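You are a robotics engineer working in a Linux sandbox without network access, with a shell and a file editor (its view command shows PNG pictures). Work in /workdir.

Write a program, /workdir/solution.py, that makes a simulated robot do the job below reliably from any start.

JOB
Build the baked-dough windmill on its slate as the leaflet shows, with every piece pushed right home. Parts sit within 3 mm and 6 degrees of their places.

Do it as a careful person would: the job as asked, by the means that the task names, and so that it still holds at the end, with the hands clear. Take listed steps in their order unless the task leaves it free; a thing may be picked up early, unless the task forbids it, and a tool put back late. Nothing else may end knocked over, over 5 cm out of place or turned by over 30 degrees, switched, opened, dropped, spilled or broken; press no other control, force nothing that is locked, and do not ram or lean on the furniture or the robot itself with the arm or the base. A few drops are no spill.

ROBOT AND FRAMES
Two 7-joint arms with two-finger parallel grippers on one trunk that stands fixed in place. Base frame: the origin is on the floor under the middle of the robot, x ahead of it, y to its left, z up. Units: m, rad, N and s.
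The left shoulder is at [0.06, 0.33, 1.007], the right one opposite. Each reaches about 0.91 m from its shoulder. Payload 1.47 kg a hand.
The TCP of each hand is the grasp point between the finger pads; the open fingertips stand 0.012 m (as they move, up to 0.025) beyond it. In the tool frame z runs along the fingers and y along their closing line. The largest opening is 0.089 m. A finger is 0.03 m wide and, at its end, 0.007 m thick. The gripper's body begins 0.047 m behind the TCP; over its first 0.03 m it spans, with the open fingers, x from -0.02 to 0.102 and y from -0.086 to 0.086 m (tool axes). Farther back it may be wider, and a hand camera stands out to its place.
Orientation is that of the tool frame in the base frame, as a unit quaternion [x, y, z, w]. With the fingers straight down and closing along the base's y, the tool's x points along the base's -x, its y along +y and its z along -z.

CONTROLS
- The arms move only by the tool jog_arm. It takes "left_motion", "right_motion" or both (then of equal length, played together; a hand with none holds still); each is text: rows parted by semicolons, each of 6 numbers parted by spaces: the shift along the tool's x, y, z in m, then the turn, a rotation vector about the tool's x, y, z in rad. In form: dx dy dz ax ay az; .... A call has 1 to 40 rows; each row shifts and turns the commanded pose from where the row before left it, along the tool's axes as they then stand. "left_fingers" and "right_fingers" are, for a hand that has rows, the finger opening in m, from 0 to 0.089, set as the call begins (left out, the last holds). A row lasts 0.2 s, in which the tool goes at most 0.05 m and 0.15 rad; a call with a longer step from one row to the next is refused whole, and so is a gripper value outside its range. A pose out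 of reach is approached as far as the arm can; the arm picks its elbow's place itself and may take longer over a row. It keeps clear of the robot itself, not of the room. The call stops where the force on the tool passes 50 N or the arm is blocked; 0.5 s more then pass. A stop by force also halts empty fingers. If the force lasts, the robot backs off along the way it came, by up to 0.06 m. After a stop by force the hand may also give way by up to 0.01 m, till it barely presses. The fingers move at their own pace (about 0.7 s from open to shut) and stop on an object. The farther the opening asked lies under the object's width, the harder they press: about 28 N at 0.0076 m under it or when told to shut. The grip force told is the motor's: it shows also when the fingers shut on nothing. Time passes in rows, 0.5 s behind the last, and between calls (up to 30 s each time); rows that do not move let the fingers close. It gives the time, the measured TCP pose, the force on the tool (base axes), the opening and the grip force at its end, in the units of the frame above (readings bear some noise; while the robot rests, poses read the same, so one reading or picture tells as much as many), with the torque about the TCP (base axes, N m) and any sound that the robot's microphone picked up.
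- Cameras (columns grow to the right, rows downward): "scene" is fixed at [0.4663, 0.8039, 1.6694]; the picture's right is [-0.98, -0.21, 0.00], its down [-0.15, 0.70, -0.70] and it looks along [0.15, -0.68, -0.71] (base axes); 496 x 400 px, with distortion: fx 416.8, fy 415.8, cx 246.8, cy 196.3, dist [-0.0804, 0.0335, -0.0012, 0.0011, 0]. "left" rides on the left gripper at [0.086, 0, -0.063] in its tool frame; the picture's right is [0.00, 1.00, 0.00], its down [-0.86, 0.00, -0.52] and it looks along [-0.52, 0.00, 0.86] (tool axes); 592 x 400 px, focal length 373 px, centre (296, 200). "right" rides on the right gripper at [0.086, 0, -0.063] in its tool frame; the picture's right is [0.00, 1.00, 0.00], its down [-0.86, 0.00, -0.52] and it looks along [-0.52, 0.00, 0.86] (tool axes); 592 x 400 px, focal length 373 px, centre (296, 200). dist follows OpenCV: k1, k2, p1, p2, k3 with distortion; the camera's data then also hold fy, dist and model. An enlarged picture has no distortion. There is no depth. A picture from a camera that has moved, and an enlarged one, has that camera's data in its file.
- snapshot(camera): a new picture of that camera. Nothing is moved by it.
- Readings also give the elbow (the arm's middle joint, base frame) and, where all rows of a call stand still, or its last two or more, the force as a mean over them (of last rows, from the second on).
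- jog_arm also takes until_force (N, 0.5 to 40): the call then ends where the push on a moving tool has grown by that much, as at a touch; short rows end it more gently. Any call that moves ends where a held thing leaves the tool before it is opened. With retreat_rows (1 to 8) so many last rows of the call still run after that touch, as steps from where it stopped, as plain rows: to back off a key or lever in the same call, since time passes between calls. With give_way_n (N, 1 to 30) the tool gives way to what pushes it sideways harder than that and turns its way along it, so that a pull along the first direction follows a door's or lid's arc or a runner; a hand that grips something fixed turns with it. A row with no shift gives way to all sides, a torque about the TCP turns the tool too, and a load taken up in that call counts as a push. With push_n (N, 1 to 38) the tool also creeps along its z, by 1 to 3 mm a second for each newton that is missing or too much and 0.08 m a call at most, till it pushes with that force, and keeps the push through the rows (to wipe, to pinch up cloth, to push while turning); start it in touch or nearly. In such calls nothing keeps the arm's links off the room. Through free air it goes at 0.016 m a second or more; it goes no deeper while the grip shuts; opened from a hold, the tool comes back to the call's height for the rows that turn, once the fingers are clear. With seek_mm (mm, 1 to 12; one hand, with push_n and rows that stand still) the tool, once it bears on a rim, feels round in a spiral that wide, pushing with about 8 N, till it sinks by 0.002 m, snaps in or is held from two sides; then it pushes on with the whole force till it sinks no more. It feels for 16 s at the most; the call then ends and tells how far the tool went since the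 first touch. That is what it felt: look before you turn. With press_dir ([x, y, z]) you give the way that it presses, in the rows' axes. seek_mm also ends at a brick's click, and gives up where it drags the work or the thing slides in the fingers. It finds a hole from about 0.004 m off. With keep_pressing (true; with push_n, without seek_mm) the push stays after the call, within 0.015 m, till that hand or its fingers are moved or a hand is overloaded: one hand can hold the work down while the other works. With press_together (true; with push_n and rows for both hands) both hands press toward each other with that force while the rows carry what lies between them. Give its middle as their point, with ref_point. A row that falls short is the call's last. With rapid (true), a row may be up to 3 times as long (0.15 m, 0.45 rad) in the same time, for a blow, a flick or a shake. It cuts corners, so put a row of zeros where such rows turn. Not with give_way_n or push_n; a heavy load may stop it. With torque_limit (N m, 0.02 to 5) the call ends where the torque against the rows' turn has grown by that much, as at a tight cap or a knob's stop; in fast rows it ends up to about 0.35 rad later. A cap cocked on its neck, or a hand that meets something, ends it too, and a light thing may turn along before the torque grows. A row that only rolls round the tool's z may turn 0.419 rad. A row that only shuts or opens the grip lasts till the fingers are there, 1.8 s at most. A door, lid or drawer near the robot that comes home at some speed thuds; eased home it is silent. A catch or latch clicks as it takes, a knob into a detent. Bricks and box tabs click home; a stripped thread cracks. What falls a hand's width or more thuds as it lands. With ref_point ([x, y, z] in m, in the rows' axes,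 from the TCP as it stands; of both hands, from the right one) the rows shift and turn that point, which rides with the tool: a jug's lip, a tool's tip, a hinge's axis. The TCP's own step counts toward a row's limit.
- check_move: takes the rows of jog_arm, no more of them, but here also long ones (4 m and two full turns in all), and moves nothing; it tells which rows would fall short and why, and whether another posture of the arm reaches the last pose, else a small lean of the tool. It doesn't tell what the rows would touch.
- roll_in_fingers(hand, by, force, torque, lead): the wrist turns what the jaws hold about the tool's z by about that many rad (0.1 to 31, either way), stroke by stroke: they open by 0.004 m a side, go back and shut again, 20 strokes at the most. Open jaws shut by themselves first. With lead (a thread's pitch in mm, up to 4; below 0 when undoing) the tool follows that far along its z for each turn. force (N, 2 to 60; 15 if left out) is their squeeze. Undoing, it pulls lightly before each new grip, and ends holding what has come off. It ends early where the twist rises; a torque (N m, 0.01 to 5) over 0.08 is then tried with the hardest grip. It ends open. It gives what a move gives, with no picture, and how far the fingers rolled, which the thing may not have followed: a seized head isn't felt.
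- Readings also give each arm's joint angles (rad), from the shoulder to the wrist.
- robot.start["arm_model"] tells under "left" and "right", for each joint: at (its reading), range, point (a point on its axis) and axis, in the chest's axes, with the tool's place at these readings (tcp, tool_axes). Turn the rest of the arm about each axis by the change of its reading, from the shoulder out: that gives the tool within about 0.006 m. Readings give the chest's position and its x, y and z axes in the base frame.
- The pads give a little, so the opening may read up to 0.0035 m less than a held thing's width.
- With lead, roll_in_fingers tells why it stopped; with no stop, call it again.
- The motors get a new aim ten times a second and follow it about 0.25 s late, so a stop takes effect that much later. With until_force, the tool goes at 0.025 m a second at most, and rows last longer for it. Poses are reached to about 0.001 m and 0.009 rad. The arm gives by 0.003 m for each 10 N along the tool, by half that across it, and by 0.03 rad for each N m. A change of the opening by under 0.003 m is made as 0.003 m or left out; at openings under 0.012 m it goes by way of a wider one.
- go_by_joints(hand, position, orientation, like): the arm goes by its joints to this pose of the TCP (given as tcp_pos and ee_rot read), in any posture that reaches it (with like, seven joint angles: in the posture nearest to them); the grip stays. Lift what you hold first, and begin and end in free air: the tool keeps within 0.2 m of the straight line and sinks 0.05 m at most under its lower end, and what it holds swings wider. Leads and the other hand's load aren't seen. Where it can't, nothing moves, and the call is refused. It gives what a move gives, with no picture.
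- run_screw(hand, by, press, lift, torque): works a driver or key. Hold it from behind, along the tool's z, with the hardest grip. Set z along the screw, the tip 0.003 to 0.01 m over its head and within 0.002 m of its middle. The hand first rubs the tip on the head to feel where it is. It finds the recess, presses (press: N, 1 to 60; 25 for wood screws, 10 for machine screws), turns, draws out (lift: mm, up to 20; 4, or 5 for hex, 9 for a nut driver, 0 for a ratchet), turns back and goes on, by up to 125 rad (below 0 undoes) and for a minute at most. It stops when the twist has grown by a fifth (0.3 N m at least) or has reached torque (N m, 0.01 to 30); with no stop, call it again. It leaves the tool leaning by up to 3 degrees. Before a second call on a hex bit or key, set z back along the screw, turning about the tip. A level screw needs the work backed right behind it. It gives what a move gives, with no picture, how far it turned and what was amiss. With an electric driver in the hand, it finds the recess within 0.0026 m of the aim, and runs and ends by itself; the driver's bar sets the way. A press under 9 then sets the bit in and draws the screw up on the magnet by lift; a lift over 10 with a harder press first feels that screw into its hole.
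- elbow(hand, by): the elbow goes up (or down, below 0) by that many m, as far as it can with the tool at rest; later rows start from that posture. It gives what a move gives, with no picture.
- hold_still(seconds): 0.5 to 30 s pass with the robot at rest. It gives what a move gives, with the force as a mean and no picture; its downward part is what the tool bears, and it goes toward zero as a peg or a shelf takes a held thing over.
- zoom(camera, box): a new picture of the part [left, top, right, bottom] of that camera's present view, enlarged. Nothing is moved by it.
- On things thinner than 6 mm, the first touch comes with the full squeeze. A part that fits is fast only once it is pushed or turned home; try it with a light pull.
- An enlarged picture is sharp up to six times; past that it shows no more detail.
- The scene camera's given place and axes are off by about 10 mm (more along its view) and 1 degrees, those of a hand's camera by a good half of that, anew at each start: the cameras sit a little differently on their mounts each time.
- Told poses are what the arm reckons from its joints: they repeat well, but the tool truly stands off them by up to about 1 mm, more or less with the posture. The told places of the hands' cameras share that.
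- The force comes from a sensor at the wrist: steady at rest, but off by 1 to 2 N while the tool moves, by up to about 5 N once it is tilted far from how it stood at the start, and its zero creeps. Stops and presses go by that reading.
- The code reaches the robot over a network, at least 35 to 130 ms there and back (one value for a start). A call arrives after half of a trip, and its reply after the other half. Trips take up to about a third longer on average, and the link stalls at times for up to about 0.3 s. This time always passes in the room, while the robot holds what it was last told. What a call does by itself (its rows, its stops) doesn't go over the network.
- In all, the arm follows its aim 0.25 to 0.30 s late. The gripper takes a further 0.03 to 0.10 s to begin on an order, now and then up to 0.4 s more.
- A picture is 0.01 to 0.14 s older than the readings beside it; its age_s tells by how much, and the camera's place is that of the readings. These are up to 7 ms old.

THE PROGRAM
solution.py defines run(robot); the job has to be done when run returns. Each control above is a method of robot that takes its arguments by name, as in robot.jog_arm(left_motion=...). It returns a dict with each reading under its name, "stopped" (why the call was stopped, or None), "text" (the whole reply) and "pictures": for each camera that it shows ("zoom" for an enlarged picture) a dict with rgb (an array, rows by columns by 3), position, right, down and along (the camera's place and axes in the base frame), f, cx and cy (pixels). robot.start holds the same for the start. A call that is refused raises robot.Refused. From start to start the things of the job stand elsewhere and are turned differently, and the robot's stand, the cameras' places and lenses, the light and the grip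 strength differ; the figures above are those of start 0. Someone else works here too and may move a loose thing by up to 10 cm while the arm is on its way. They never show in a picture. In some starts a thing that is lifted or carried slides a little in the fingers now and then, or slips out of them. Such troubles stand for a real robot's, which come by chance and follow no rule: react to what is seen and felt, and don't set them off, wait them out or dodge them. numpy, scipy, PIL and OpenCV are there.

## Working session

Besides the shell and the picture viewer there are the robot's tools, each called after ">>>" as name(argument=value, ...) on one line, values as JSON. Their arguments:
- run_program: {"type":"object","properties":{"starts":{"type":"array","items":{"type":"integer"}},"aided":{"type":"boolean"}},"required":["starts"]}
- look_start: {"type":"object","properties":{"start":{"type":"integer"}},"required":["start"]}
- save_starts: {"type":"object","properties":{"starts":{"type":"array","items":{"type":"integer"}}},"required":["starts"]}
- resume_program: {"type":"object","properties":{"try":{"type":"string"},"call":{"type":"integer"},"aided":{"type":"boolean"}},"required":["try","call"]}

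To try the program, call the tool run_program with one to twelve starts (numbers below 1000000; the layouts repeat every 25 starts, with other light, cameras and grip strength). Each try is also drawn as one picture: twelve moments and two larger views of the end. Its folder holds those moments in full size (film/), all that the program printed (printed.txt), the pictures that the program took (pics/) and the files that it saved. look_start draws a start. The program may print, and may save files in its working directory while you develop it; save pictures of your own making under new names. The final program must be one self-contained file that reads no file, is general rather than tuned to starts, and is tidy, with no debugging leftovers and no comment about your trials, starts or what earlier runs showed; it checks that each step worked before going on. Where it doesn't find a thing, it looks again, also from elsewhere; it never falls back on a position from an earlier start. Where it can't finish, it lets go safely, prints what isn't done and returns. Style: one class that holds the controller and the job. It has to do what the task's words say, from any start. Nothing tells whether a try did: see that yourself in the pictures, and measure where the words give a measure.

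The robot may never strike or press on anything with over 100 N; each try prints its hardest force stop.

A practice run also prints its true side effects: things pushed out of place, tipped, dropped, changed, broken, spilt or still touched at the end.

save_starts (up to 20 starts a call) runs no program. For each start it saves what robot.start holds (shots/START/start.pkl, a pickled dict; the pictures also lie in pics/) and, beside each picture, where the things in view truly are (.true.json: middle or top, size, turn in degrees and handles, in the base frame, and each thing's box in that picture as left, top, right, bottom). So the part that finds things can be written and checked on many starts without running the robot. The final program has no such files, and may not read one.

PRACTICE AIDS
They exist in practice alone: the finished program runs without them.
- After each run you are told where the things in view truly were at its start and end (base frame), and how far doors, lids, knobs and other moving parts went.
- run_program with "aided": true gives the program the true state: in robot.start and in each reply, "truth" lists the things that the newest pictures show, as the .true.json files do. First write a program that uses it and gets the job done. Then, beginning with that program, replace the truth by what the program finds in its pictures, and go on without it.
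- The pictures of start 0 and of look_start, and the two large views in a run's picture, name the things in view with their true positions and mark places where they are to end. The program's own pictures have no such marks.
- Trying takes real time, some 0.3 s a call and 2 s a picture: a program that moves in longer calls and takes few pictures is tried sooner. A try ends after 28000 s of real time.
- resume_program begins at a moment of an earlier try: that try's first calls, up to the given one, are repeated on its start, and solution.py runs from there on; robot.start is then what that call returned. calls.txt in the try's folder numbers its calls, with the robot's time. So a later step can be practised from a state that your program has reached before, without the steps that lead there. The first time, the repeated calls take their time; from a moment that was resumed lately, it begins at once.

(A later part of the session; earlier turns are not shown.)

```bash
cd /workdir && cat src/a_geom.py src/b_arm.py
```

```text
"""Builds the baked-dough windmill on its slate, in the order of the leaflet."""
from contextlib import suppress
from functools import lru_cache
from itertools import compress, islice, product
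from types import SimpleNamespace

import cv2
import numpy as np
from scipy.spatial import ConvexHull, KDTree
from scipy.spatial.transform import Rotation

MM = 0.001
DEG = np.pi / 180
X, Y, Z = np.eye(3)
RANDOM = np.random.default_rng(0)
cv2.setNumThreads(1)


# ---------------------------------------------------------------- poses

def pose(place=(0, 0, 0), turn=(0, 0, 0)):
    """4 x 4 poses from places and rotation vectors."""
    place, turn = np.broadcast_arrays(np.asarray(place, float), np.asarray(turn, float))
    out = np.tile(np.eye(4), (*place.shape[:-1], 1, 1))
    out[..., :3, :3] = Rotation.from_rotvec(turn.reshape(-1, 3).copy()).as_matrix().reshape(*place.shape, 3)
    out[..., :3, 3] = place
    return out


def framed(place, x, y, z):
    """A pose from its place and its three axes."""
    return pose(place, Rotation.from_matrix(np.column_stack([x, y, z])).as_rotvec())


def at_mm(x, y, z):
    return pose(np.array([x, y, z]) * MM)


def spin(axis, degrees):
    return pose(turn=np.multiply.outer(np.radians(degrees), axis))


def shifted(frame, by):
    return pose(by) @ frame


def inv(frame):
    out = frame.copy()
    out[..., :3, :3] = frame[..., :3, :3].swapaxes(-1, -2)
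    out[..., :3, 3] = -np.einsum('...ij,...j->...i', out[..., :3, :3], frame[..., :3, 3])
    return out


def apply(frame, points):
    return np.asarray(points) @ frame[..., :3, :3].swapaxes(-1, -2) + (frame[..., None, :3, 3] if frame.ndim > 2 else frame[:3, 3])


def length(vectors):
    return np.sqrt(np.einsum('...i,...i', vectors, vectors))


def unit(vectors):
    return vectors / np.maximum(length(vectors), 1e-12)[..., None]


def turn_of(frame):
    return Rotation.from_matrix(frame[..., :3, :3]).as_rotvec()


def nudged(frame, about, change):
    """Poses shifted and turned about a point by six numbers each."""
    return pose(about + change[..., :3], change[..., 3:]) @ pose(-about) @ frame


def upright(up):
    """The least turn that brings a direction to the vertical."""
    axis = np.cross(up, Z)
    return pose(turn=(unit(axis) if length(axis) > 1e-6 else X) * np.arccos(np.clip(up[2], -1, 1)))


def levelled(frame, height):
    """A pose set upright at a height."""
    return pose([*frame[:2, 3], height], Z * np.arctan2(frame[1, 0], frame[0, 0]))


def directions(count):
    """Evenly spread unit vectors."""
    z = 1 - (2 * np.arange(count) + 1) / count
    angles = np.arange(count) * np.pi * (3 - np.sqrt(5))
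    return np.column_stack([np.sqrt(1 - z * z) * np.cos(angles), np.sqrt(1 - z * z) * np.sin(angles), z])


# ---------------------------------------------------------------- shapes (given in mm)

def solid(corners, colour=None, ragged=False):
    """A convex body with its face planes and edges; a ragged one has no clean outline."""
    hull = ConvexHull(np.asarray(corners, float) * MM)
    edges = []
    for i, (face, beside) in enumerate(zip(hull.simplices, hull.neighbors)):
        for k, j in enumerate(beside):
            one, other = hull.equations[i, :3], hull.equations[j, :3]
            if j > i and one @ other < 0.9999 and not ragged:
                edges.append((*hull.points[np.delete(face, k)], one, other))
    planes = hull.equations[np.unique(hull.equations.round(5), axis=0, return_index=True)[1]]
    return SimpleNamespace(corners=hull.points[hull.vertices], planes=planes, edges=edges, colour=colour,
                           faces=hull.points[hull.simplices], normals=hull.equations[:, :3])


def box(xs, ys, zs):
    """The corners of a box; a single number is a width about zero."""
    return np.array(list(product(*[(-s / 2, s / 2) if np.isscalar(s) else s for s in (xs, ys, zs)])), float)


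def block(xs, ys, zs, colour=None):
    return solid(box(xs, ys, zs), colour)


def ring(radius, z, sides, centre=(0, 0)):
    """A circle, or a square or octagon that measures radius from its middle to its sides."""
    angles = (np.arange(sides) + 0.5) * 2 * np.pi / sides
    reach = radius / np.cos(np.pi / sides) if sides <= 8 else radius
    return np.column_stack([centre[0] + reach * np.cos(angles), centre[1] + reach * np.sin(angles), np.full(sides, z)])


def turned(profile, colour=None, sides=24, centre=(0, 0), ragged=False):
    """A convex body about the z axis, from (radius, z) pairs."""
    return solid(np.vstack([ring(r, z, sides, centre) for r, z in profile]), colour, ragged)


def slab(outline, axis, span, colour=None, ragged=False):
    """A convex outline drawn out along an axis."""
    return solid(np.vstack([np.insert(np.asarray(outline, float), axis, s, axis=1) for s in span]), colour, ragged)


def gap_to(body, points):
    """How far points lie outside a convex body, at the least (below zero: inside)."""
    return (np.tensordot(body.planes[:, :3], points, (1, -1)).T + body.planes[:, 3]).T.max(axis=0)


def inside(solids, holes, points):
    filled = np.any([gap_to(s, points) < 0 for s in solids], axis=0)
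    return filled & ~np.any([gap_to(h, points) < 0 for h in holes], axis=0) if holes else filled


def along_edge(a, b, spacing):
    count = max(1, round(length(b - a) / spacing))
    return [(*(a + (b - a) * (i + 0.5) / count), *unit(b - a)) for i in range(count)]


def shape(solids, holes=(), lines=(), spacing=2.0):
    """Solids less holes, with points along all edges and over the skin; lines are painted loops."""
    rows = np.array([(*sample, *one, *other, one @ other < 0.5) for body in (*solids, *holes)
                     for a, b, one, other in body.edges for sample in along_edge(a, b, spacing * MM)])
    angles = (np.arange(16) + 0.37) * np.pi / 8
    round_edge = np.cos(angles)[:, None] * rows[:, None, 6:9] + np.sin(angles)[:, None] * np.cross(rows[:, 3:6], rows[:, 6:9])[:, None]
    filled = inside(solids, holes, rows[:, None, :3] + 0.2 * MM * round_edge).sum(axis=1)
    rows = rows[(filled > 0) & np.where(rows[:, 12] > 0, (filled < 16) & (filled != 8), filled <= 8)]
    painted = [(*sample, *np.zeros(6), 1) for loop in lines for a, b in zip(loop * MM, np.roll(loop, 1, axis=0) * MM)
               for sample in along_edge(a, b, spacing * MM)]
    rows = np.vstack([rows, *painted])
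    skin, normals, colours = [], [], []
    for body in solids:
        areas = length(np.cross(*(body.faces[:, 1:] - body.faces[:, :1]).swapaxes(0, 1))) / 2
        picks = RANDOM.choice(len(areas), int(areas.sum() / (2 * spacing * MM) ** 2) + 4, p=areas / areas.sum())
        points = np.einsum('ni,nij->nj', RANDOM.dirichlet(np.ones(3), len(picks)), body.faces[picks])
        outward = body.normals[picks]
        bare = ~inside(solids, holes, points + 0.2 * MM * outward) & inside(solids, holes, points - 0.2 * MM * outward)
        skin.append(points[bare])
        normals.append(outward[bare])
        colours += [body.colour] * bare.sum()
    corners = np.vstack([s.corners for s in solids])
    middle = (corners.min(axis=0) + corners.max(axis=0)) / 2
    return SimpleNamespace(solids=list(solids), holes=list(holes), points=rows[:, :3], along=rows[:, 3:6], one=rows[:, 6:9],
                           other=rows[:, 9:12], sharp=rows[:, 12] > 0, skin=np.vstack(skin), normals=np.vstack(normals),
                           colours=np.array(colours), corners=corners, feet=corners[ConvexHull(corners).vertices], middle=middle, radius=length(corners - middle).max(),
                           cloud=np.vstack([rows[::2 if spacing < 3 else 1, :3], *skin, corners]), aspects=None)


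def crossing(body, points, rays, margin):
    """Where rays enter and leave a convex body."""
    slope = body.planes[:, :3] @ rays.T + 1e-12
    at = (margin - body.planes[:, 3:] - body.planes[:, :3] @ points.T) / slope
    return np.where(slope < 0, at, -np.inf).max(axis=0), np.where(slope < 0, np.inf, at).min(axis=0)


def hides(form, points, eye, margin=-0.05 * MM):
    """Which points the shape hides from the eye; all in the shape's own frame."""
    hidden = np.zeros(len(points), bool)
    rays = unit(eye - points)
    near = length(np.cross(form.middle - points, rays)) < form.radius + abs(margin)
    points, rays = points[near], rays[near]
    if len(points):
        gaps = [crossing(h, points, rays, 0.1 * MM) for h in form.holes]
        for body in form.solids:
            first, last = crossing(body, points, rays, margin)
            first, last = np.maximum(first, 0.2 * MM), np.minimum(last, length(eye - points))
            met = last > first
            for begin, end in gaps:
                met &= ~((begin <= first) & (end >= last))
            hidden[near] |= met
    return hidden


def stances(form, alike, tilt=0.0):
    """The turns in which a shape rests on a flat top, and does so still when that is tilted by some angle."""
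    filling = RANDOM.uniform(form.corners.min(axis=0), form.corners.max(axis=0), (20000, 3))
    centre = filling[inside(form.solids, form.holes, filling)].mean(axis=0)
    hull, ups = solid(form.corners / MM), []
    for plane in hull.planes:
        round_foot = apply(inv(upright(-plane[:3])), np.column_stack([ring(tilt, 0, 12)[:, :2], np.full(12, -1)]))
        feet = centre - (plane[:3] @ centre + plane[3]) * round_foot
        if gap_to(hull, feet).max() < 0.02 * MM and all((alike[:, :3, :3] @ -plane[:3] @ up).max() < np.cos(8 * DEG) for up in ups):
            ups.append(-plane[:3])
    return [upright(up) for up in ups]


# ---------------------------------------------------------------- arm

def arm_model(start, hand):
    told = start['arm_model'][hand]
    chest = framed(start['chest position'], *start['chest axes'])
    arm = SimpleNamespace(at=np.array(told['at']), limits=np.array(told['range']), points=apply(chest, told['point']),
                          axes=unit(np.array(told['axis']) @ chest[:3, :3].T), tool=chest @ framed(told['tcp'], *told['tool_axes']))
    tool, points, axes = (part[0] for part in forward(arm, np.zeros((1, 7))))
    arm.at, arm.tool, arm.points, arm.axes = np.zeros(7), tool, points, axes
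    arm.shoulder, arm.sense = points[1], np.sign(axes.sum(axis=1))
    return arm


def forward(arm, angles):
    """Tool poses, joint places and joint axes for rows of joint angles."""
    frames = np.tile(np.eye(4), (len(angles), 1, 1))
    points, axes = [], []
    for point, axis, change in zip(arm.points, arm.axes, (angles - arm.at).T):
        points.append(frames[:, :3, :3] @ point + frames[:, :3, 3])
        axes.append(frames[:, :3, :3] @ axis)
        step = np.tile(np.eye(4), (len(angles), 1, 1))
        step[:, :3, :3] = Rotation.from_rotvec(change[:, None] * axis).as_matrix()
        step[:, :3, 3] = point - step[:, :3, :3] @ point
        frames = frames @ step
    return frames @ arm.tool, np.stack(points, axis=1), np.stack(axes, axis=1)


def posture(arm, tools):
    """Elbow-up joint angles for tool poses, and the room (m) that each leaves to full stretch."""
    upper, fore = arm.points[3] - arm.shoulder, arm.points[5] - arm.points[3]
    hand = arm.tool[:3, 3] - arm.points[5]
    long_upper, long_fore = np.linalg.norm(upper), np.linalg.norm(fore)
    along = tools[:, :3, 2]
    foot = tools[:, :3, 3] - hand[2] * along - arm.shoulder
    inward = -foot
    for _ in range(12):
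        wrist = foot - hand[0] * unit(inward - along * (inward * along).sum(axis=1, keepdims=True))
        far = np.linalg.norm(wrist, axis=1)
        swing = np.arctan2(wrist[:, 1], wrist[:, 0])
        span = np.clip(far, 0.1, long_upper + long_fore - 1e-6)
        bend = np.arccos((span ** 2 - long_upper ** 2 - long_fore ** 2) / (2 * long_upper * long_fore))
        lean = np.arccos(wrist[:, 2] / far) - np.arctan2(long_fore * np.sin(bend), long_upper + long_fore * np.cos(bend))
        pitch = lean + bend - np.arctan2(fore[0], fore[2])
        forearm = Rotation.from_euler('ZY', np.column_stack([swing, pitch])).as_matrix()
        inward = -forearm[:, :, 2]
    rest = forearm.swapaxes(1, 2) @ tools[:, :3, :3] @ arm.tool[:3, :3].T
    roll = np.arctan2(rest[:, 1, 2], rest[:, 0, 2])
    flex = np.arccos(np.clip(rest[:, 2, 2], -1, 1))
    twist = np.arctan2(rest[:, 2, 1], -rest[:, 2, 0])
    lean = lean - np.arctan2(upper[0], upper[2])
    angles = np.column_stack([swing, lean, 0 * lean, pitch - lean, roll, flex, twist]) * arm.sense
    return angles, long_upper + long_fore - far


def miss(tools, goals):
    return np.concatenate([goals[:, :3, 3] - tools[:, :3, 3], turn_of(goals[:, :3, :3] @ tools[:, :3, :3].swapaxes(1, 2))], axis=1)


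def follow(arm, angles, goals):
    """One least-motion step of the joints toward the goals, as the arm itself makes it."""
    tools, points, axes = forward(arm, angles)
    rates = np.concatenate([np.cross(axes, tools[:, None, :3, 3] - points), axes], axis=2)
    pull = np.linalg.solve(rates.swapaxes(1, 2) @ rates + 1e-5 * np.eye(6), miss(tools, goals)[..., None])
    return angles + (rates @ pull)[..., 0]


def at_ease(arm, angles, goals, spare=0.0):
    """Whether postures meet their goals well within the limits and clear of both arms' feet."""
    tools, points, _ = forward(arm, angles)
    error = miss(tools, goals)
    wrist, across = points[:, 5] - arm.shoulder, points[:, 5:] - arm.shoulder * [1, -1, 1]
    return ((np.linalg.norm(error[:, :3], axis=1) < 0.004) & (np.linalg.norm(error[:, 3:], axis=1) < 0.02)
            & np.all((angles > arm.limits[:, 0] + 0.12) & (angles < arm.limits[:, 1] - 0.12), axis=1)
            & (angles[:, 3] < 2.75) & (angles[:, 5] > 0.15) & (angles[:, 5] < 2.7)
            & (np.linalg.norm(wrist[:, :2], axis=1) > np.where(wrist[:, 2] < 0.1, 0.2, 0.14)) & (length(across[..., :2]).min(axis=1) > 0.235 + spare))
```

```bash
cd /workdir && cat src/d_sight.py src/e_hunt.py
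```

```text
# ---------------------------------------------------------------- gripper

CAMERA = framed([0.086, 0, -0.063], Y, [-0.8566, 0, -0.516], [-0.516, 0, 0.8566])


FINGER_EDGES = np.array([[(-14.6, 0, -5), (-14.6, 0, -25)], [(-11, -0.25, -1.2), (11, -0.25, -1.2)],
                         [(15, 2.6, -0.8), (15, 6, -0.8)], [(15.6, 7.2, -4), (15.6, 7.2, -12)]]) * MM


def tip(opening):
    """How far the fingertips stand beyond the TCP."""
    return np.sqrt(0.055 ** 2 - (0.035465 - (0.0887 - opening) / 2) ** 2) - 0.030039


def finger_solids(opening):
    inner, end = opening / 2 / MM, tip(opening) / MM
    solids = []
    for s in (-1, 1):
        for ys, half, front in (((0, 1.7), 15, end - 1.2), ((1.7, 6.5), 15.6, end)):
            outline = [(-half, end - 40), (half, end - 40)] + [(side * (half - 3 + 3 * np.cos(a)), front - 3 + 3 * np.sin(a))
                                                                for side in (-1, 1) for a in np.linspace(0, np.pi / 2, 3)]
            solids.append(slab(outline, 1, [s * (inner + y) for y in ys]))
        solids.append(solid(box(16, (s * inner, s * (inner + 14)), (end - 44, end - 8)), ragged=True))
    return solids


@lru_cache(maxsize=None)
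def fingers(opening):
    return shape(finger_solids(opening))


@lru_cache(maxsize=None)
def gripper(wide, narrow):
    """The room that the whole hand takes up while its fingers go between two openings (mm)."""
    inner, outer, end = narrow / 2, wide / 2, tip(narrow * MM) / MM
    pads = [block(31.2, (s * inner, s * (outer + 6.7)), (end - 40, end - 3)) for s in (-1, 1)]
    pads += [solid(np.vstack([box(across, (s * inner, s * (outer + 6.7)), (z, z)) for across, z in ((31.2, end - 3), (26, end))])) for s in (-1, 1)]
    backs = [block(16, (s * inner, s * (outer + 14)), (end - 46, end - 8)) for s in (-1, 1)]
    links = [solid(np.vstack([box(28, (s * inner, s * (outer + 20)), (end - 42, end - 42)), box(28, (s * 14, s * (53 + 0.75 * outer)), (-60, -46)),
                              box(28, (s * inner, s * (53 + 0.75 * outer)), (-40, -40))])) for s in (-1, 1)]
    body = solid(np.vstack([box(50, 104, (-47, -75)), box(76, 104, (-110, -150))]))
    solids = [*pads, *backs, *links, body, block((-55, -25), 60, (-130, -70)), block((25, 112), 50, (-95, -47)),
              turned([(47, -150), (47, -290)], sides=12)]
    corners = np.vstack([s.corners for s in solids])
    return SimpleNamespace(solids=solids, holes=[], corners=corners, middle=np.array([0, 0, -0.13]), radius=0.18)


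# ---------------------------------------------------------------- pictures

def view_of(picture, hand, place, opening, lenses):
    """The picture of a hand whose TCP is at a place; lenses holds how each camera truly sits and how it shows the dough."""
    tool = framed(place, picture['right'], picture['down'], picture['along']) @ pose(turn=-turn_of(CAMERA))
    image = cv2.GaussianBlur(np.asarray(picture['rgb'], np.float32), (0, 0), 0.8)
    return SimpleNamespace(hand=hand, told=tool @ CAMERA, tool=tool, lenses=lenses, opening=opening, image=image, focal=picture['f'],
                           centre=np.float32([picture['cx'], picture['cy']]) - 0.5, size=np.array(image.shape[1::-1]), maps=None,
                           screens=[(fingers(round(opening, 3)), tool, 2.5 * MM)])


def camera(view):
    return view.told @ view.lenses[view.hand].mount


def pixels(view, points):
    """Where points in the camera's frame appear."""
    return view.centre + view.focal * points[..., :2] / np.maximum(points[..., 2:], 1e-3)


def in_picture(view, spots, border=4):
    return np.all((spots > border) & (spots < view.size - 1 - border), axis=-1)


def sampled(image, spots):
    flat = spots.reshape(-1, spots.shape[-2], 2).astype(np.float32)
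    return cv2.remap(image, flat[..., 0], flat[..., 1], cv2.INTER_LINEAR, borderMode=cv2.BORDER_REPLICATE).reshape(*spots.shape[:-1], -1)


def outline(form, eye, most=2000):
    """The edge samples of a shape that an eye in the shape's frame sees."""
    rays = eye - form.points
    index = np.flatnonzero(form.sharp | ((rays * form.one).sum(axis=1) * (rays * form.other).sum(axis=1) < 0))
    index = index[::len(index) // most + 1]
    return index[~hides(form, form.points[index], eye)]


def unhidden(view, points, others):
    """Which points of the room the picture shows, past the fingers and other things."""
    eye = camera(view)
    seen = in_picture(view, pixels(view, apply(inv(eye), points)))
    rays = unit(points - eye[:3, 3])
    for form, frame, margin in others:
        way = apply(frame, form.middle) - eye[:3, 3]
        near = seen & (way @ way - (rays @ way) ** 2 < (form.radius + abs(margin)) ** 2)
        if near.any():
            back = inv(frame)
            seen[near] = ~hides(form, apply(back, points[near]), apply(back, eye[:3, 3]), margin)
    return seen


def sighting(view, form, frame, others, most=2000):
    """The edge points of a thing that a picture should show, with their directions."""
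    index = outline(form, apply(np.linalg.inv(frame), camera(view)[:3, 3]), most)
    index = index[unhidden(view, apply(frame, form.points[index]), others)]
    return SimpleNamespace(view=view, points=form.points[index], along=form.along[index])


def merged(view, sightings):
    """One sighting in the room's frame from several, each with its thing's pose."""
    return SimpleNamespace(view=view, points=np.vstack([np.zeros((0, 3))] + [apply(frame, seen.points) for seen, frame in sightings]),
                           along=np.vstack([np.zeros((0, 3))] + [seen.along @ frame[:3, :3].T for seen, frame in sightings]))


def finger_sighting(view):
    ends = FINGER_EDGES + [0, view.opening / 2, tip(view.opening)]
    rows = np.array([sample for side in (-1, 1) for a, b in ends * [1, side, 1] for sample in along_edge(a, b, 0.5 * MM)])
    rows = rows[in_picture(view, pixels(view, apply(inv(camera(view)) @ view.tool, rows[:, :3])), 10)]
    return SimpleNamespace(view=view, points=rows[:, :3], along=rows[:, 3:])


def projected(view, points, along):
    """Pixels and unit normals of edge points in the camera's frame."""
    spots = pixels(view, points)
    ahead = unit(pixels(view, points + 0.1 * MM * along) - spots)
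    return spots, np.stack([-ahead[..., 1], ahead[..., 0]], axis=-1)


def nearest_edges(view, spots, normals, reach):
    """How far across each spot the picture has an edge, in pixels, and how clear that edge is (0 to 1)."""
    steps = np.arange(-np.ceil(reach) - 1, np.ceil(reach) + 1.1, 0.5)
    line = spots[:, None] + steps[:, None] * normals[:, None]
    profile = sum(sampled(view.image, line + k * (normals[:, None, ::-1] * [1, -1])) for k in (-1.5, 0, 1.5)) / 3
    slope = length(profile[:, 2:] - profile[:, :-2])
    contrast = slope / (profile[:, 1:-1].mean(axis=2) + 30)
    peaks = (slope[:, 1:-1] >= slope[:, 2:]) & (slope[:, 1:-1] > slope[:, :-2])
    merit = peaks * np.sqrt(np.minimum(contrast[:, 1:-1], 0.3)) * np.exp(-(steps[2:-2] / reach) ** 2)
    row, best = np.arange(len(spots)), merit.argmax(axis=1) + 1
    before, at, after = (slope[row, best + k] for k in (-1, 0, 1))
    between = np.clip(0.25 * (before - after) / np.minimum(before - 2 * at + after, -1e-6), -0.5, 0.5)
    return steps[best + 1] + between, peaks.any(axis=1) / (1 + (0.06 / (contrast[row, best] + 1e-6)) ** 2)


def best_slide(view, spots, normals, reach):
    """The shift, of up to reach pixels, that lays most of some edge points on edges."""
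    some = slice(None, None, len(spots) // 300 + 1)
    layers = np.rint(np.arctan2(-normals[some, 0], normals[some, 1]) * 8 / np.pi).astype(int) % 8
    shifts = spots_within([-reach] * 2, [reach + 1] * 2, max(2, reach // 16)).reshape(-1, 2)
    marks = looked_up(view, evidence(view, shadow_of(view, []), max(2, reach / 10)), layers, *(spots[some].T[:, None] + shifts.T[..., None])).mean(axis=1)
    return shifts[np.argmax(marks - 0.06 * (length(shifts) / reach) ** 2)]


def adjust(sightings, placing, spread, reaches, numbers, expected=0):
    """Fits numbers, within about spread of what is expected, so that placing(numbers) lays each sighting on its picture's edges.

    There is one round for each reach (pixels); with a wide one, each sighting is first slid as a whole.
    """
    for sweep in reaches:
        reach = sweep if sweep < 16 else 6
        frames = placing(numbers)
        trials = [placing(numbers + 1e-6 * one) for one in np.eye(len(spread))]
        rates, errors, weights = [np.zeros((0, len(spread)))], [[]], [[]]
        for i, seen in enumerate(sightings):
            if len(seen.points):
                spots, normals = projected(seen.view, apply(frames[i], seen.points), seen.along @ frames[i][:3, :3].T)
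                slide = best_slide(seen.view, spots, normals, sweep) if sweep > reach else np.zeros(2)
                offsets, clarity = nearest_edges(seen.view, spots + slide, normals, reach)
                moved = pixels(seen.view, apply(np.array([t[i] for t in trials]), seen.points))
                rates.append(((moved - spots) * normals).sum(axis=2).T / 1e-6)
                errors.append(offsets + normals @ slide)
                weights.append(clarity * min(1, 60 / len(spots)) / 0.6 ** 2)
        rates, errors, weights = np.vstack(rates), np.concatenate(errors), np.concatenate(weights)
        step = np.zeros(len(spread))
        for scale in (sweep, *[0.35 * reach] * 4) if sweep > reach else [0.35 * reach] * 4:
            trust = weights / (1 + ((errors - rates @ step) / scale) ** 2)
            firmness = (rates.T * trust) @ rates + np.diag(1 / spread ** 2)
            step = np.linalg.solve(firmness, (rates.T * trust) @ errors - (numbers - expected) / spread ** 2)
        numbers = numbers + step
    return numbers


def agreement(sightings, frames):
    """How well edges that should show do show (0 to 1), and how many should."""
    marks = [[]]
    for seen, frame in zip(sightings, frames):
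        if len(seen.points):
            offsets, clarity = nearest_edges(seen.view, *projected(seen.view, apply(frame, seen.points), seen.along @ frame[:3, :3].T), 1.5)
            marks.append(clarity * np.exp(-(offsets / 1.3) ** 2))
    marks = np.concatenate(marks)
    return marks.sum() / (len(marks) + 5), len(marks)


def refine(views, form, frame, spread, reaches, others=()):
    """The pose near a given one at which a shape fits the pictures best, how well it fits, and the number of its edge points in view."""
    about = apply(frame, form.middle)
    backs = [inv(camera(view)) for view in views]
    seen = [sighting(view, form, frame, [*view.screens, *others], 400) for view in views]
    numbers = adjust(seen, lambda change: [back @ nudged(frame, about, change) for back in backs], np.asarray(spread), reaches, np.zeros(6))
    frame = nudged(frame, about, numbers)
    return frame, *agreement(seen, [back @ frame for back in backs])


# ---------------------------------------------------------------- finding things

# Brightness, redness and yellowness (logarithms) against the dough of the base, with their spreads.
COLOURS = {'brown': [(-0.2, -0.03, 0.07), (0.55, 0.1, 0.19)], 'gold': [(0.25, -0.26, 0.31), (0.55, 0.11, 0.055)],
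           'dark': [(-0.55, -0.05, -0.08), (0.4, 0.12, 0.15)], 'flour': [(0.45, -0.36, 0.21), (0.5, 0.08, 0.055)],
           'slate': [(-0.6, -0.38, 0.1), (0.45, 0.12, 0.11)], 'board': [(0.5, -0.35, 0.21), (0.35, 0.05, 0.05)],
           'wood': [(0.25, -0.19, 0.2), (0.4, 0.07, 0.06)]}
USUAL_DOUGH = np.array([135.0, 80.0, 46.0])
ASPECTS = directions(160).astype(np.float32)
UNKNOWN = 0.4


def tint(rgb, dough):
    red, green, blue = np.moveaxis(np.log((rgb + 5) / (dough + 5)), -1, 0)
    return np.stack([(red + green + blue) / 3, red - green, green - blue - 1.3 * (red - green)], axis=-1)


def colour_match(tints, colour):
    mean, spread = np.array(COLOURS[colour], np.float32)
    return np.exp(-0.25 * length((tints - mean) / spread) ** 3)


def shadow_of(view, others):
    """The part of a picture that the fingers and other things take up."""
    mask = np.zeros(view.size[::-1], np.uint8)
    for form, frame, margin in [*view.screens, *others]:
        local = inv(camera(view)) @ frame
        for body in form.solids if margin >= 0 else ():
            points = apply(local, body.corners)
            if points[:, 2].min() > 0.01:
                hull = cv2.convexHull(pixels(view, points).round().astype(np.int32))
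                cv2.fillConvexPoly(mask, hull, 1)
                cv2.polylines(mask, [hull], True, 1, max(1, round(2 * margin * view.focal / points[:, 2].mean())))
    return mask


def evidence(view, shadow, slack):
    """Maps of a picture, in hundredths above or below not knowing: edges in eight directions, spread by slack pixels, then the colours."""
    if view.maps is None:
        slopes = [cv2.Sobel(view.image, cv2.CV_32F, *axis) / 8 for axis in ((1, 0), (0, 1))]
        across = np.array([length(-np.sin(a) * slopes[0] + np.cos(a) * slopes[1]) for a in np.arange(8, dtype=np.float32) * np.pi / 8])
        contrast = np.maximum(across - np.roll(across, 4, axis=0), 1e-3) / (view.image.mean(axis=2) + 30)
        tints = tint(view.image, np.float32(view.lenses[view.hand].dough))
        edges, colours, view.maps = 1 / (1 + (0.06 / contrast) ** 2), [colour_match(tints, c) for c in COLOURS], []
        for _ in range(4):
            near = [cv2.GaussianBlur(cv2.dilate(e, cv2.getStructuringElement(cv2.MORPH_CROSS, (3, 3))), (0, 0), 0.7) for e in edges]
            view.maps.append(np.int8(100 * (np.array([1.15 * n - 0.4 * cv2.blur(n, (13, 13)) for n in near] + colours) - UNKNOWN)))
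            edges = [cv2.dilate(e, np.ones((2, 2), np.uint8), anchor=(0, 0))[::2, ::2] for e in edges]
            colours = [cv2.resize(c, edges[0].shape[::-1], interpolation=cv2.INTER_AREA) for c in colours]
    level = int(np.clip(np.log2(slack / 1.1), 0, 3))
    clear = np.pad(shadow[::2 ** level, ::2 ** level][1:-1, 1:-1] == 0, 1)
    return view.maps[level] * clear


def looked_up(view, maps, layers, columns, rows):
    scale = np.float32(maps.shape[2] / view.size[0])
    columns, rows = (np.clip((at + np.float32(0.5)) * scale, 0, size - 1).astype(np.int32) for at, size in zip((columns, rows), maps.shape[:0:-1]))
    return maps.take((layers * maps.shape[1] + rows) * maps.shape[2] + columns) * np.float32(0.01)


def spread_over(index, weights, count):
    """A fixed number of picks, each as often as its weight asks."""
    return index[np.searchsorted(np.cumsum(weights) / weights.sum(), (np.arange(count) + 0.5) / count)] if len(index) else np.zeros(count, int)


def aspects(form):
    """For each direction of view: 40 edge points that a shape shows, 16 coloured points, points just along those edges; and the colours."""
    if form.aspects is None:
        rows = []
        for way in ASPECTS:
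            eye = form.middle + 0.3 * way
            edge, face = outline(form, eye, 140), np.flatnonzero(form.normals @ way > 0.1)
            face = spread_over(face, form.normals[face] @ way, 40)
            face = face[~hides(form, form.skin[face], eye)]
            edge, face = spread_over(edge, length(np.cross(form.along[edge], way)) + 1e-6, 40), spread_over(face, np.ones(len(face)), 16)
            points = np.vstack([form.points[edge], form.skin[face], form.points[edge] + MM * form.along[edge]])
            rows.append((np.insert(points, 3, 1, axis=1).T, [8 + list(COLOURS).index(c) for c in form.colours[face]]))
        form.aspects = [np.array(part, kind) for part, kind in zip(zip(*rows), (np.float32, np.int32))]
    return form.aspects


def likeness(view, shadow, form, frames, step):
    """How much a picture speaks for (above zero) or against a shape at each of many poses, good to about a step."""
    points, layers = aspects(form)
    back, marks = np.float32(inv(camera(view))), np.zeros(len(frames))
    lens = np.float32([[view.focal, 0, view.centre[0], 0], [0, view.focal, view.centre[1], 0], [0, 0, 1, 0]]) @ back
    middles = (np.float32(frames).reshape(-1, 4) @ np.float32([*form.middle, 1])).reshape(-1, 4)
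    x, y, depth = lens @ middles.T
    reach = 0.5 * form.radius * view.focal
    shown = np.flatnonzero((depth > 0.05) & (np.minimum(x, y) > -reach) & (x < view.size[0] * depth + reach) & (y < view.size[1] * depth + reach))
    if len(shown):
        maps = evidence(view, shadow, 0.6 * step * view.focal / np.median(depth[shown]))
        for rows in np.array_split(shown, len(shown) // 1000 + 1):
            some = np.float32(frames[rows])
            which = (np.einsum('nij,ni->nj', some[:, :3, :3], np.float32(camera(view)[:3, 3]) - middles[rows, :3]) @ ASPECTS.T).argmax(axis=1)
            x, y, depth = (lens @ some @ points[which]).swapaxes(0, 1)
            x, y = x / depth, y / depth
            slant = np.int32(np.arctan2(y[:, 56:] - y[:, :40], x[:, 56:] - x[:, :40]) * np.float32(8 / np.pi) + np.float32(8.5)) & 7
            found = looked_up(view, maps, np.hstack([slant, layers[which]]), x[:, :56], y[:, :56])
            edges, colours = found[:, :40].mean(axis=1), found[:, 40:].mean(axis=1)
            marks[rows] = 0.4 * edges + 0.2 * colours + 0.4 * np.minimum(edges, colours)
    return marks


def grain(form):
    """The step in which a shape is looked for."""
    return np.clip(form.radius / 7, 4 * MM, 8 * MM)


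def unlike(kind, frames, count, apart):
    """Of many poses, the numbers of the first few of which no two put the piece in nearly the same place."""
    probes = kind.form.middle + kind.form.radius * np.vstack([0 * X, X, Y, Z]) * 0.7
    kept, left, points = [], np.arange(len(frames)), apply(frames, probes)
    while len(left) and len(kept) < count:
        kept.append(left[0])
        twins = apply(frames[left[0]] @ kind.alike, probes)
        near = length(points[left, 0] - twins[0, 0]) < 2 * apart
        near[near] = length(points[left[near], None] - twins).max(axis=2).min(axis=1) < apart
        left = left[~near]
    return np.array(kept)


def search(views, kind, frames, spread, others):
    """The poses, best first with their marks, that grow out of many guesses when they are laid on the pictures."""
    form, step, spread = kind.form, grain(kind.form), np.asarray(spread)
    shadows = [shadow_of(view, others) for view in views]
    for share, count in ((1, 40), (0.5, 16), (0.25, 5)):
        marks = sum(likeness(view, shadow, form, frames, share * step) for view, shadow in zip(views, shadows))
        order = np.argsort(-marks)[:3000]
        order = order[unlike(kind, frames[order], count, step * 1.2)]
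        best = np.float64(frames[order])
        jitter = RANDOM.normal(size=(len(best), 50, 6)) * np.minimum(spread, 0.5 * share * step / np.array([1, 1, 1, *[form.radius] * 3]))
        frames = np.vstack([best, *nudged(best[:, None], apply(best, form.middle[None]), jitter)])
    fits = []
    for frame in best[marks[order] >= marks[order[0]] - 0.4 * abs(marks[order[0]])]:
        middles = np.array([apply(inv(camera(view)) @ frame, form.middle) for view in views])
        nearest = [views[i] for i in np.argsort(middles[:, 2]) if in_picture(views[i], pixels(views[i], middles[i]), -10)][:5]
        reach = np.clip(0.3 * step * views[0].focal / middles[:, 2].mean(), 2.5, 8)
        frame, mark, _ = refine(nearest, form, pose(frame[:3, 3], turn_of(frame)), np.minimum(spread, [3 * MM] * 3 + [0.15] * 3), (reach, 0.7 * reach, 2, 1.5), others)
        fits.append((colouring(nearest, form, frame, others) * mark, frame))
    return sorted(fits, key=lambda fit: -fit[0])


def colours_seen(view, form, frame, others):
    """The picture's colours on the skin of a shape, and the colours that it has there."""
    points = apply(frame, form.skin)
    seen = (unit(camera(view)[:3, 3] - points) * (form.normals @ frame[:3, :3].T)).sum(axis=1) > 0.3
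    seen[seen] = unhidden(view, points[seen], [*view.screens, *others, (form, frame, -0.05 * MM)])
    spots = pixels(view, apply(inv(camera(view)), points[seen]))
    return sampled(view.image, spots) if len(spots) else np.zeros((0, 3)), form.colours[seen]


def colouring(views, form, frame, others):
    """How well the colours fit (0 to 1)."""
    marks = [[0]]
    for view in views:
        rgb, colours = colours_seen(view, form, frame, others)
        marks += [colour_match(tint(rgb[colours == c], view.lenses[view.hand].dough), c) for c in set(colours)]
    return min(1, np.concatenate(marks).mean() / 0.6)


def headings(kind, stance):
    """A stance turned every way about the vertical, as finely as the search needs."""
    folds = max(1, np.sum(kind.alike[:, :3, :3] @ stance[2, :3] @ stance[2, :3] > 0.999))
    count = int(np.ceil(2 * np.pi / folds * length(apply(stance, kind.form.corners - kind.form.middle)[:, :2]).max() / (1.3 * grain(kind.form))))
    return spin(Z, np.arange(count) * 360 / folds / count) @ stance


def likely_spots(views, form, spots, ground, others):
    """Spots, the likeliest first, over which the pictures show edges and the colours of a shape."""
    names, counts = np.unique(form.colours, return_counts=True)
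    layers = [8 + list(COLOURS).index(name) for name in names[counts > 0.2 * counts.sum()]]
    middles, marks, seen = np.column_stack([spots, ground(spots) + min(np.ptp(form.corners[:, 2]) / 2, 0.02)]), 0, 0.7
    for view in views:
        points, shadow = apply(inv(camera(view)), middles), shadow_of(view, others)
        size = np.clip(np.median(np.ptp(form.corners, axis=0)), 0.016, 0.04) * view.focal / max(0.05, np.median(points[:, 2]))
        maps = evidence(view, shadow, size / 5)
        span = (max(3, round(size * maps.shape[2] / view.size[0])),) * 2
        clear = maps.any(axis=0)
        edges, colours = (cv2.blur(np.float32(maps[rows].max(axis=0) + 100 * UNKNOWN) * clear, span) for rows in (slice(8), layers))
        shown = np.minimum(edges / 50, 1) * np.minimum(colours / 70, 1) ** 2
        marks = marks + looked_up(view, (100 * shown * clear)[None], 0, *pixels(view, points).T)
        seen = seen + looked_up(view, 100 * clear[None], 0, *pixels(view, points).T)
    return spots[np.argsort(-marks / seen)[:max(1, np.sum(marks > 0.08 * seen))]]


def lying(form, turns, spots, ground):
    """Poses of a shape, in given turns, resting at the first of some spots."""
    spots = spots[:max(1, 50000 // len(turns))]
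    frames = np.repeat(np.float32(turns @ pose(-form.middle))[:, None], len(spots), axis=1)
    for row in frames:
        feet = apply(row[0], form.feet)
        feet = feet[np.argsort(feet[:, 2])[:max(4, min(24, np.sum(feet[:, 2] < feet[:, 2].min() + 13 * MM)))]]
        row[:, :3, 3] += np.column_stack([spots, (ground(spots[:, None] + feet[:, :2]) - feet[:, 2]).max(axis=1)])
    return frames.reshape(-1, 4, 4)


def on_board(spots):
    return np.full(spots.shape[:-1], TABLE + 0.012)


def spots_within(low, high, step):
    return np.stack(np.meshgrid(*(np.arange(a, b, step) for a, b in zip(low, high)), indexing='ij'), axis=-1)


def find_board(views, around, top):
    """The pale board under everything: its shape and pose."""
    spots = spots_within(around - [0.4, 0.6], around + [0.3, 0.6], 2 * MM)
    pale = seen = 0
    for view in views:
        where = pixels(view, apply(inv(camera(view)), np.insert(spots, 2, top, axis=-1)))
        clear = in_picture(view, where) & (sampled(np.float32(shadow_of(view, [])), where)[..., 0] < 0.5)
        pale = pale + clear * colour_match(tint(sampled(view.image, where), view.lenses[view.hand].dough), 'board')
        seen = seen + clear
    mask = cv2.morphologyEx(np.uint8(pale > 0.35 * seen), cv2.MORPH_OPEN, np.ones((3, 3), np.uint8))
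    _, labels, stats, _ = cv2.connectedComponentsWithStats(mask)
    patches = 1 + np.flatnonzero(stats[1:, cv2.CC_STAT_AREA] > 0.1 * stats[1:, cv2.CC_STAT_AREA].max())
    centre, size, angle = cv2.minAreaRect(np.float32(spots[np.isin(labels, patches)] / MM))
    return shape([block(*np.add(size, 1), (-12, 0), 'board')], spacing=6), pose([*np.multiply(centre, MM), top], Z * angle * DEG)
```

```bash
cd /workdir && cat dev/hooks.py dev/r.py build.sh; ls runs/025_start139 | head -40
```

```text
# ======== DEV HOOKS
import pickle, time, traceback, base64, zlib
np.set_printoptions(precision=1, suppress=True, linewidth=200)
TN={'little flour sack':'flour sack','large tower storey':'large storey','medium tower storey':'medium storey','small tower storey':'small storey','dark windmill roof':'roof','windmill base':'base','square axle':'axle','hub ring':'hub cap','dark sail cross-arm':'dark sail','light sail cross-arm':'light sail','slotted drying block':'rack'}
CFG=globals().get('CFG',{}); UPRIGHT=CFG.get('upright',UPRIGHT)
class Spy:
    def __init__(s,robot,n=0):
        s.r=robot; s.n=n; s.start=robot.start; s.Refused=robot.Refused; s.truth=robot.start.get('truth',[]); s.t=robot.start['time_s']
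    def __getattr__(s,name):
        f=getattr(s.r,name)
        def call(**kw):
            s.n+=1
            try: out=f(**kw)
            except s.Refused as e: LOG('REFUSED',name,e); raise
            s.t=out.get('time_s',s.t)
            if out.get('pictures') and 'truth' in out: s.truth=out['truth']
            h='left' if 'left_motion' in kw else 'right'
            if out.get('stopped') or 'until_force' in kw: LOG('STOP' if out.get('stopped') else 'free',(out['stopped'] or '')[:CFG.get('cut',0)] if 'as much as was asked' in (out['stopped'] or '') else out['stopped'] or '',np.array(out[h+'_tcp_pos'])*1000,'F',out[h+'_force'],'M',out[h+'_moment'])
            extra=[l for l in out.get('text','').split('\n') if l and not l.startswith(('left_','right_','chest','time_s','left joints','right joints','stopped'))] if name in('jog_arm','go_by_joints') else []
            if extra: LOG('TEXT',extra)
            return out
        return call
SPY=None; T0=time.time(); DEPTH=[0]
def LOG(*a):
    with open('log.txt','a') as f: print(f'{SPY.n:4d} {SPY.t:5.0f}s '+' '*DEPTH[0],*a,file=f)
def state_of(w):
    al=[w.base,w.rack,w.board]+w.pieces
    return dict(things=[{k:v for k,v in vars(t).items() if k not in('kind','form','seat')} for t in al],board=None if w.board.form is None else w.board.form.corners,lenses={h:dict(vars(l)) for h,l in w.lenses.items()},
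                now={k:v for k,v in w.now.items() if k not in('pictures','truth','arm_model')},built=[next(i for i,t in enumerate(al) if t is b) for b in w.built],n=SPY.n if SPY else 0,arms=w.arms,truth=SPY.truth if SPY else [])
def restore(w,s):
    al=[w.base,w.rack,w.board]+w.pieces
    for t,d in zip(al,s['things']): vars(t).update(d)
    if s['board'] is not None: w.board.form=shape([solid(s['board']/MM,'board')],spacing=6)
    for h,l in s['lenses'].items(): vars(w.lenses[h]).update(l)
    w.built=[al[i] for i in s['built']]; w.arms=s['arms']
    for t,(name,carrier,place,depth) in zip(w.built[1:],leaflet()): t.seat=SimpleNamespace(parent=next(b for b in w.built if b.name==carrier),place=place,depth=depth*MM)
def dump(w,tag,**kw):
    pickle.dump(dict(state_of(w),**kw),open(f's{SPY.n:04d}_{tag}.pkl','wb'))
def vinfo(views): return [v.info for v in views]
def idx(w,t): return next(i for i,x in enumerate([w.base,w.rack,w.board]+w.pieces) if x is t)
def vs_truth(w,t):
    if t.frame is None: return ''
    c=[(length(w.middle(t)-x['centre']),x) for x in SPY.truth if TN.get(x['name'],x['name'])==t.name]
    if not c: return ''
    x=min(c,key=lambda a:a[0])[1]
    bt=[y for y in SPY.truth if y['name']=='windmill base']; d=w.middle(w.base)-bt[0]['centre'] if bt and t is not w.base else 0
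    return f"err {(w.middle(t)-x['centre']-d)*1000} y{np.degrees(np.arctan2(t.frame[1,0],t.frame[0,0])):.1f}/{x['yaw']:.0f} t{np.degrees(np.arccos(np.clip(t.frame[2,2],-1,1))):.1f}/{x['tilt']}"
def wrap(name,before=None,after=None):
    f=getattr(Windmill,name)
    def g(w,*a,**k):
        t=time.process_time(); b=before(w,*a,**k) if before else None; DEPTH[0]+=1
        try: r=f(w,*a,**k)
        except RuntimeError as e: DEPTH[0]-=1; LOG('!!',name,e); raise
        DEPTH[0]-=1
        if after: after(w,r,b,f'[{time.process_time()-t:.1f}s]',*a,**k)
        return r
    setattr(Windmill,name,g)
def a_look(w,v,b,t,hand,*a,**k): v.info=dict(n=SPY.n,hand=hand,place=w.tool(hand)[:3,3]-w.lenses[hand].shift,opening=v.opening,other=w.tool(OTHER[hand]),oo=w.opening(OTHER[hand]))
wrap('look',None,a_look)
wrap('find_base',None,lambda w,r,b,t:LOG('base',w.base.frame[:3,3],vs_truth(w,w.base),t))
wrap('calibrate',lambda w,h:dump(w,'cal'),lambda w,r,b,t,h:LOG('calibrated',h,w.lenses[h].mount[:3,3]*1000,turn_of(w.lenses[h].mount)*1000,w.lenses[h].shift*1000,vs_truth(w,w.base),t))
def b_hunt(w,th,views,st,sp):
    if th.name=='gallery deck' and th.frame is None: dump(w,'survey',views=vinfo(views),truth0=SPY.start.get('truth'))
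    elif th.frame is not None: dump(w,'hunt',views=vinfo(views),i=idx(w,th),stances=st,spots=sp)
wrap('hunt',b_hunt,lambda w,r,b,t,th,*a:LOG('hunt',th.name,round(th.mark,2),w.middle(th)*1000,vs_truth(w,th),t))
wrap('tell_apart',lambda w,a,b:a.frame,lambda w,r,b,t,a,o:LOG('tell_apart swapped',a.frame is not b,vs_truth(w,a)))
wrap('seek',lambda w,th:LOG('seek',th.name))
def b_spot(w,th,views): dump(w,'spot',views=vinfo(views),i=idx(w,th)); return th.frame
wrap('spot',b_spot,lambda w,r,b,t,th,v:LOG('spot',th.name,round(refine(v,th.form,th.frame,NEARLY,(),w.screens(th))[1],2),'moved',np.array(offset(th.kind,th.frame,b))*[1000,57.3],vs_truth(w,th),t))
LAST=[0]
def b_reg(w,views,about,things,leeways,*a):
    if LAST[0]!=SPY.n: LAST[0]=SPY.n; dump(w,'reg',views=vinfo(views),i=[idx(w,t) for t in things],args=(about,leeways,*a))
def a_reg(w,r,b,t,views,about,things,*a):
    moved,frames,marks=r.moved,r.frames,r.marks; o=f'reg{len(views)}/{a[1] if len(a)==2 else "t"} mill {marks[0]:.2f} {(apply(moved,about)-about)*1000}{np.degrees(turn_of(moved))}'
    for th,f,m in zip(things,frames,marks[1:]):
        g=f if th.hand else inv(moved)@f; R=w.tool(th.hand)[:3,:3] if th.hand else np.eye(3)
        o+=f' | {th.name} {m:.2f} {(apply(g,th.form.middle)-w.middle(th))@R*1000}{np.degrees(turn_of(g@inv(th.frame)))@R} '+vs_truth(w,SimpleNamespace(**dict(vars(th),frame=inv(moved)@f)))
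    LOG(o)
wrap('register',b_reg,a_reg)
def b_route(w,th,seat,*a,**k): dump(w,'route',i=idx(w,th))
wrap('route',b_route,lambda w,p,b,t,th,*a,**k:LOG('route',th.name,p.hand,'final' if p.target.seat is a[0] else 'SLOT' if p.target.seat else 'REST',round(p.cost,2),'w',round(p.width*1000),'z src',(p.start@p.tool)[:3,2].round(2).tolist(),'dst',(p.goal@p.tool)[:3,2].round(2).tolist(),t))
wrap('pick',None,lambda w,r,b,t,th,p:LOG('picked',r,'o',w.opening(p.hand),'F',w.now[p.hand+'_finger_force'],t))
def b_let(w,h):
    th=w.load(h); LOG('let go',th and th.name,w.now[h+'_force'],w.now['stopped'] and 'by force',th and w.middle(th)*1000)
wrap('let_go',b_let)
wrap('watch',None,lambda w,r,b,t,h,*a:LOG('watch',r,(w.tool(OTHER[h])@CAMERA)[:3,2],t))
wrap('verify',None,lambda w,r,b,t,th,*a:LOG('VERIFIED',th.name,vs_truth(w,th),'local',apply(inv(w.base.frame),w.middle(th))*1000))
def b_mount(w,name,*a):
    dump(w,'mount'); LOG('==== MOUNT',name,f'real {time.time()-T0:.0f}')
    if len(w.built)-1>=CFG.get('stop',99): raise SystemExit
wrap('mount',b_mount)
for nm in ('travel','insert','set_down'): wrap(nm)
wrap('check_base',lambda w:LOG('check_base'),lambda w,r,b,t:LOG('base',round(w.base.mark,2),w.base.frame[:3,3]*1000,round(w.askew(),1),vs_truth(w,w.base),t))
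wrap('swivel',lambda w,c:(dump(w,'swivel'),LOG('SWIVEL',c*1000)))
wrap('route_aside',None,lambda w,p,b,t,th:LOG('aside',th.name,p.hand,round(p.cost,2),apply(p.goal,th.form.middle)*1000,t))
for nm in ('put_away','abandon'): wrap(nm,lambda w,t,nm=nm:LOG(nm,t.name))
def a_sight(w,r,b,t,eyes,th,*a,**k):
    if not r: return LOG('short NONE')
    e=w.short_of(th,r); LOG('short',e[:3]*1000,np.degrees(e[3:]),np.array(r.marks)*10,'home',(r.home@th.grasp)[:3,3]*1000,t)
wrap('felt',None,lambda w,r,b,t,h:LOG('felt',r.tolist(),w.tool(h)[:3,3]*1000))
def true_off(w):
    b=[y for y in SPY.truth if y['name']=='windmill base']; o=''
    for t in w.built[11:]:
        c=[x for x in SPY.truth if TN.get(x['name'],x['name'])==t.name]
        mine=(w.middle(t)-apply(w.due(t),t.form.middle))*1000
        o+=f" {t.name[:3]} {mine[0]:.1f},{mine[1]:.1f}"
        if b and c: d=(np.array(c[0]['centre'])-b[0]['centre']-apply(w.due(t),t.form.middle)+w.middle(w.base))*1000; o+=f"/{d[0]:.0f},{d[1]:.0f}"
    return o
wrap('gauge',None,lambda w,r,b,t:LOG('GAUGE',r[:2]*1000,true_off(w),t))
wrap('plumb',None,lambda w,r,b,t,*a:LOG('PLUMB',r,t))
wrap('close_on',None,lambda w,r,b,t,th,p:p.rise[2]==MM and LOG('PLUMB hold',p.hand,round(p.width*1000),round(p.cost,1),(p.start@p.tool)[:3,2].round(2).tolist(),'o',w.opening(p.hand),'F',w.now[p.hand+'_finger_force'],w.now[p.hand+'_force']))
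wrap('slide_in',None,lambda w,r,b,t,*a:LOG('slide_in',r))
wrap('sight',None,a_sight)
_mount=Windmill.mount
def soft_mount(w,name,*a):
    try: _mount(w,name,*a)
    except RuntimeError as e:
        if name not in CFG.get('optional',()): raise
        print('SKIPPED',name); w.finish()
Windmill.mount=soft_mount
def run(robot):
    global SPY
    sts=[pickle.loads(zlib.decompress(base64.b64decode(x))) for x in CFG.get('states',[])]
    st=min(sts,key=lambda x:abs(x['now']['time_s']-robot.start['time_s'])) if sts and robot.start['time_s']>1 else None
    SPY=Spy(robot,st['n'] if st else 0)
    if st: SPY.start=dict(robot.start,**st['now'],arm_model=None,pictures={h:dict(f=l['focal']) for h,l in st['lenses'].items()}); globals()['arm_model']=lambda s,h: st['arms'][h]
    w=Windmill(SPY)
    if st:
        restore(w,st); w.survey=lambda:None; full=leaflet(); mount=w.mount; skip=[1+max([i for i,l in enumerate(full) if any(b.name==l[0] for b in w.built) and (i==0 or full[i-1][0]!=l[0] or sum(b.name==l[0] for b in w.built)>1)],default=-1)]
        def m(*a):
            if skip[0]: skip[0]-=1
            else: mount(*a)
        w.mount=m
    try: w.build()
    except SystemExit: pass
    except Exception: LOG(traceback.format_exc()); print(traceback.format_exc()[-600:])
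    LOG('END',len(w.built)-1,f'real {time.time()-T0:.0f}'); dump(w,'end')
# replay helpers
import sys,pickle,time,json,glob; sys.path.insert(0,'dev')
from sol import *
from PIL import Image
exec(open('dev/hooks.py').read().split("def dump(")[0])
class Dummy:
    class Refused(Exception): pass
    start=pickle.load(open('shots/1/start.pkl','rb'))
_K=kit()
import sol; sol.kit=lambda:_K
def world(path):
    s=pickle.load(open(path,'rb')); w=Windmill(Dummy); restore(w,s); w.now=s['now']; d=path.rsplit('/',1)[0]
    V=[]; calls=[int(l.split()[0]) for l in open(d+'/calls.txt') if l.split()[-1] in('snapshot','zoom')] if glob.glob(d+'/calls.txt') else [4,7,9,11,13,15,17,19,21,25,27,29,31,33,35,37,39]
    files=sorted((f for f in glob.glob(d+'/pics/*.png') if '/000_' not in f),key=lambda f:int(f.rsplit('/',1)[1].split('_')[0])); files=dict(zip(calls[::-1],files[::-1]))
    for i in s.get('views',[]):
        f=files[i['n']]; p=json.load(open(f[:-3]+'json')); p['rgb']=np.array(Image.open(f).convert('RGB'))
        pl=i['place'] if 'place' in i else np.array(w.now[i['hand']+'_tcp_pos']) if path.endswith(('reg.pkl','spot.pkl')) and 0 else (framed(p['position'],p['right'],p['down'],p['along'])@inv(CAMERA))[:3,3]
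        v=view_of(p,i['hand'],pl+w.lenses[i['hand']].shift,i['opening'],w.lenses); v.screens.append((gripper(*[round(i['oo']/MM)]*2),i['other'],2*MM)); v.rgb=p['rgb']; V.append(v)
    w.all=[w.base,w.rack,w.board]+w.pieces
    return w,V,s
def draw(v,items,scale=1.5,crop=None,gamma=0.75,colour=(0,255,255)):
    im=cv2.resize((255*(v.rgb/255.)**gamma).astype(np.uint8),None,fx=scale,fy=scale,interpolation=cv2.INTER_CUBIC); allp=[]
    for form,frame,others in items:
        s=sighting(v,form,frame,others)
        if not len(s.points): continue
        uv=pixels(v,apply(inv(camera(v))@frame,s.points)); allp.append(uv)
        for u in uv: cv2.circle(im,tuple(np.round(((u+.5)*scale-.5)*16).astype(int)),11,colour,-1,cv2.LINE_AA,4)
    if crop and allp:
        c=(np.vstack(allp).min(0)+np.vstack(allp).max(0))/2*scale; im=cv2.getRectSubPix(im,crop,tuple(map(float,c)))
    elif crop: im=np.zeros((crop[1],crop[0],3),np.uint8)
    return im
def sheet(ims,cols,name='dev/v.png'):
    ims=[cv2.resize(i,ims[0].shape[1::-1]) for i in ims]; ims=list(ims)+[np.zeros_like(ims[0])]*(-len(ims)%cols)
    cv2.imwrite(name,np.vstack([np.hstack(ims[i:i+cols]) for i in range(0,len(ims),cols)])[...,::-1])
def terr(w,t,T):
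    c=[(length(w.middle(t)-x['centre']),x) for x in T or [] if TN.get(x['name'],x['name'])==t.name]
    return min(c,key=lambda a:a[0]) if c else (None,None)
#!/bin/sh
# build.sh: dev/sol.py only; build.sh go: plain solution.py; build.sh dev "{cfg}" [state.pkl ...]: solution.py with hooks
cd /workdir && cat src/[a-h]_*.py > dev/sol.py
[ "$1" = go ] && cp dev/sol.py solution.py
if [ "$1" = dev ]; then
  cp dev/sol.py solution.py; echo "CFG=${2:-dict()}" >> solution.py
  shift; shift
  python -c "import base64,zlib,sys; print('CFG[\"states\"]=%r'%[base64.b64encode(zlib.compress(open(f,'rb').read())).decode() for f in sys.argv[1:]])" "$@" >> solution.py
  cat dev/hooks.py >> solution.py
fi
python -m py_compile solution.py dev/sol.py
calls.txt
film
film.png
log.txt
pics
printed.txt
s0004_cal.pkl
s0021_cal.pkl
s0039_survey.pkl
s0044_mount.pkl
s0044_route.pkl
s0047_spot.pkl
s0057_reg.pkl
s0065_reg.pkl
s0065_route.pkl
s0069_spot.pkl
s0078_reg.pkl
s0086_mount.pkl
s0086_reg.pkl
s0086_route.pkl
s0089_spot.pkl
s0100_reg.pkl
s0103_reg.pkl
s0111_reg.pkl
s0111_route.pkl
s0114_spot.pkl
s0125_reg.pkl
s0133_reg.pkl
s0133_route.pkl
s0136_spot.pkl
s0149_reg.pkl
s0152_reg.pkl
s0160_reg.pkl
s0160_route.pkl
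s0164_spot.pkl
s0175_reg.pkl
s0178_reg.pkl
s0186_reg.pkl
s0186_route.pkl
s0189_spot.pkl
```

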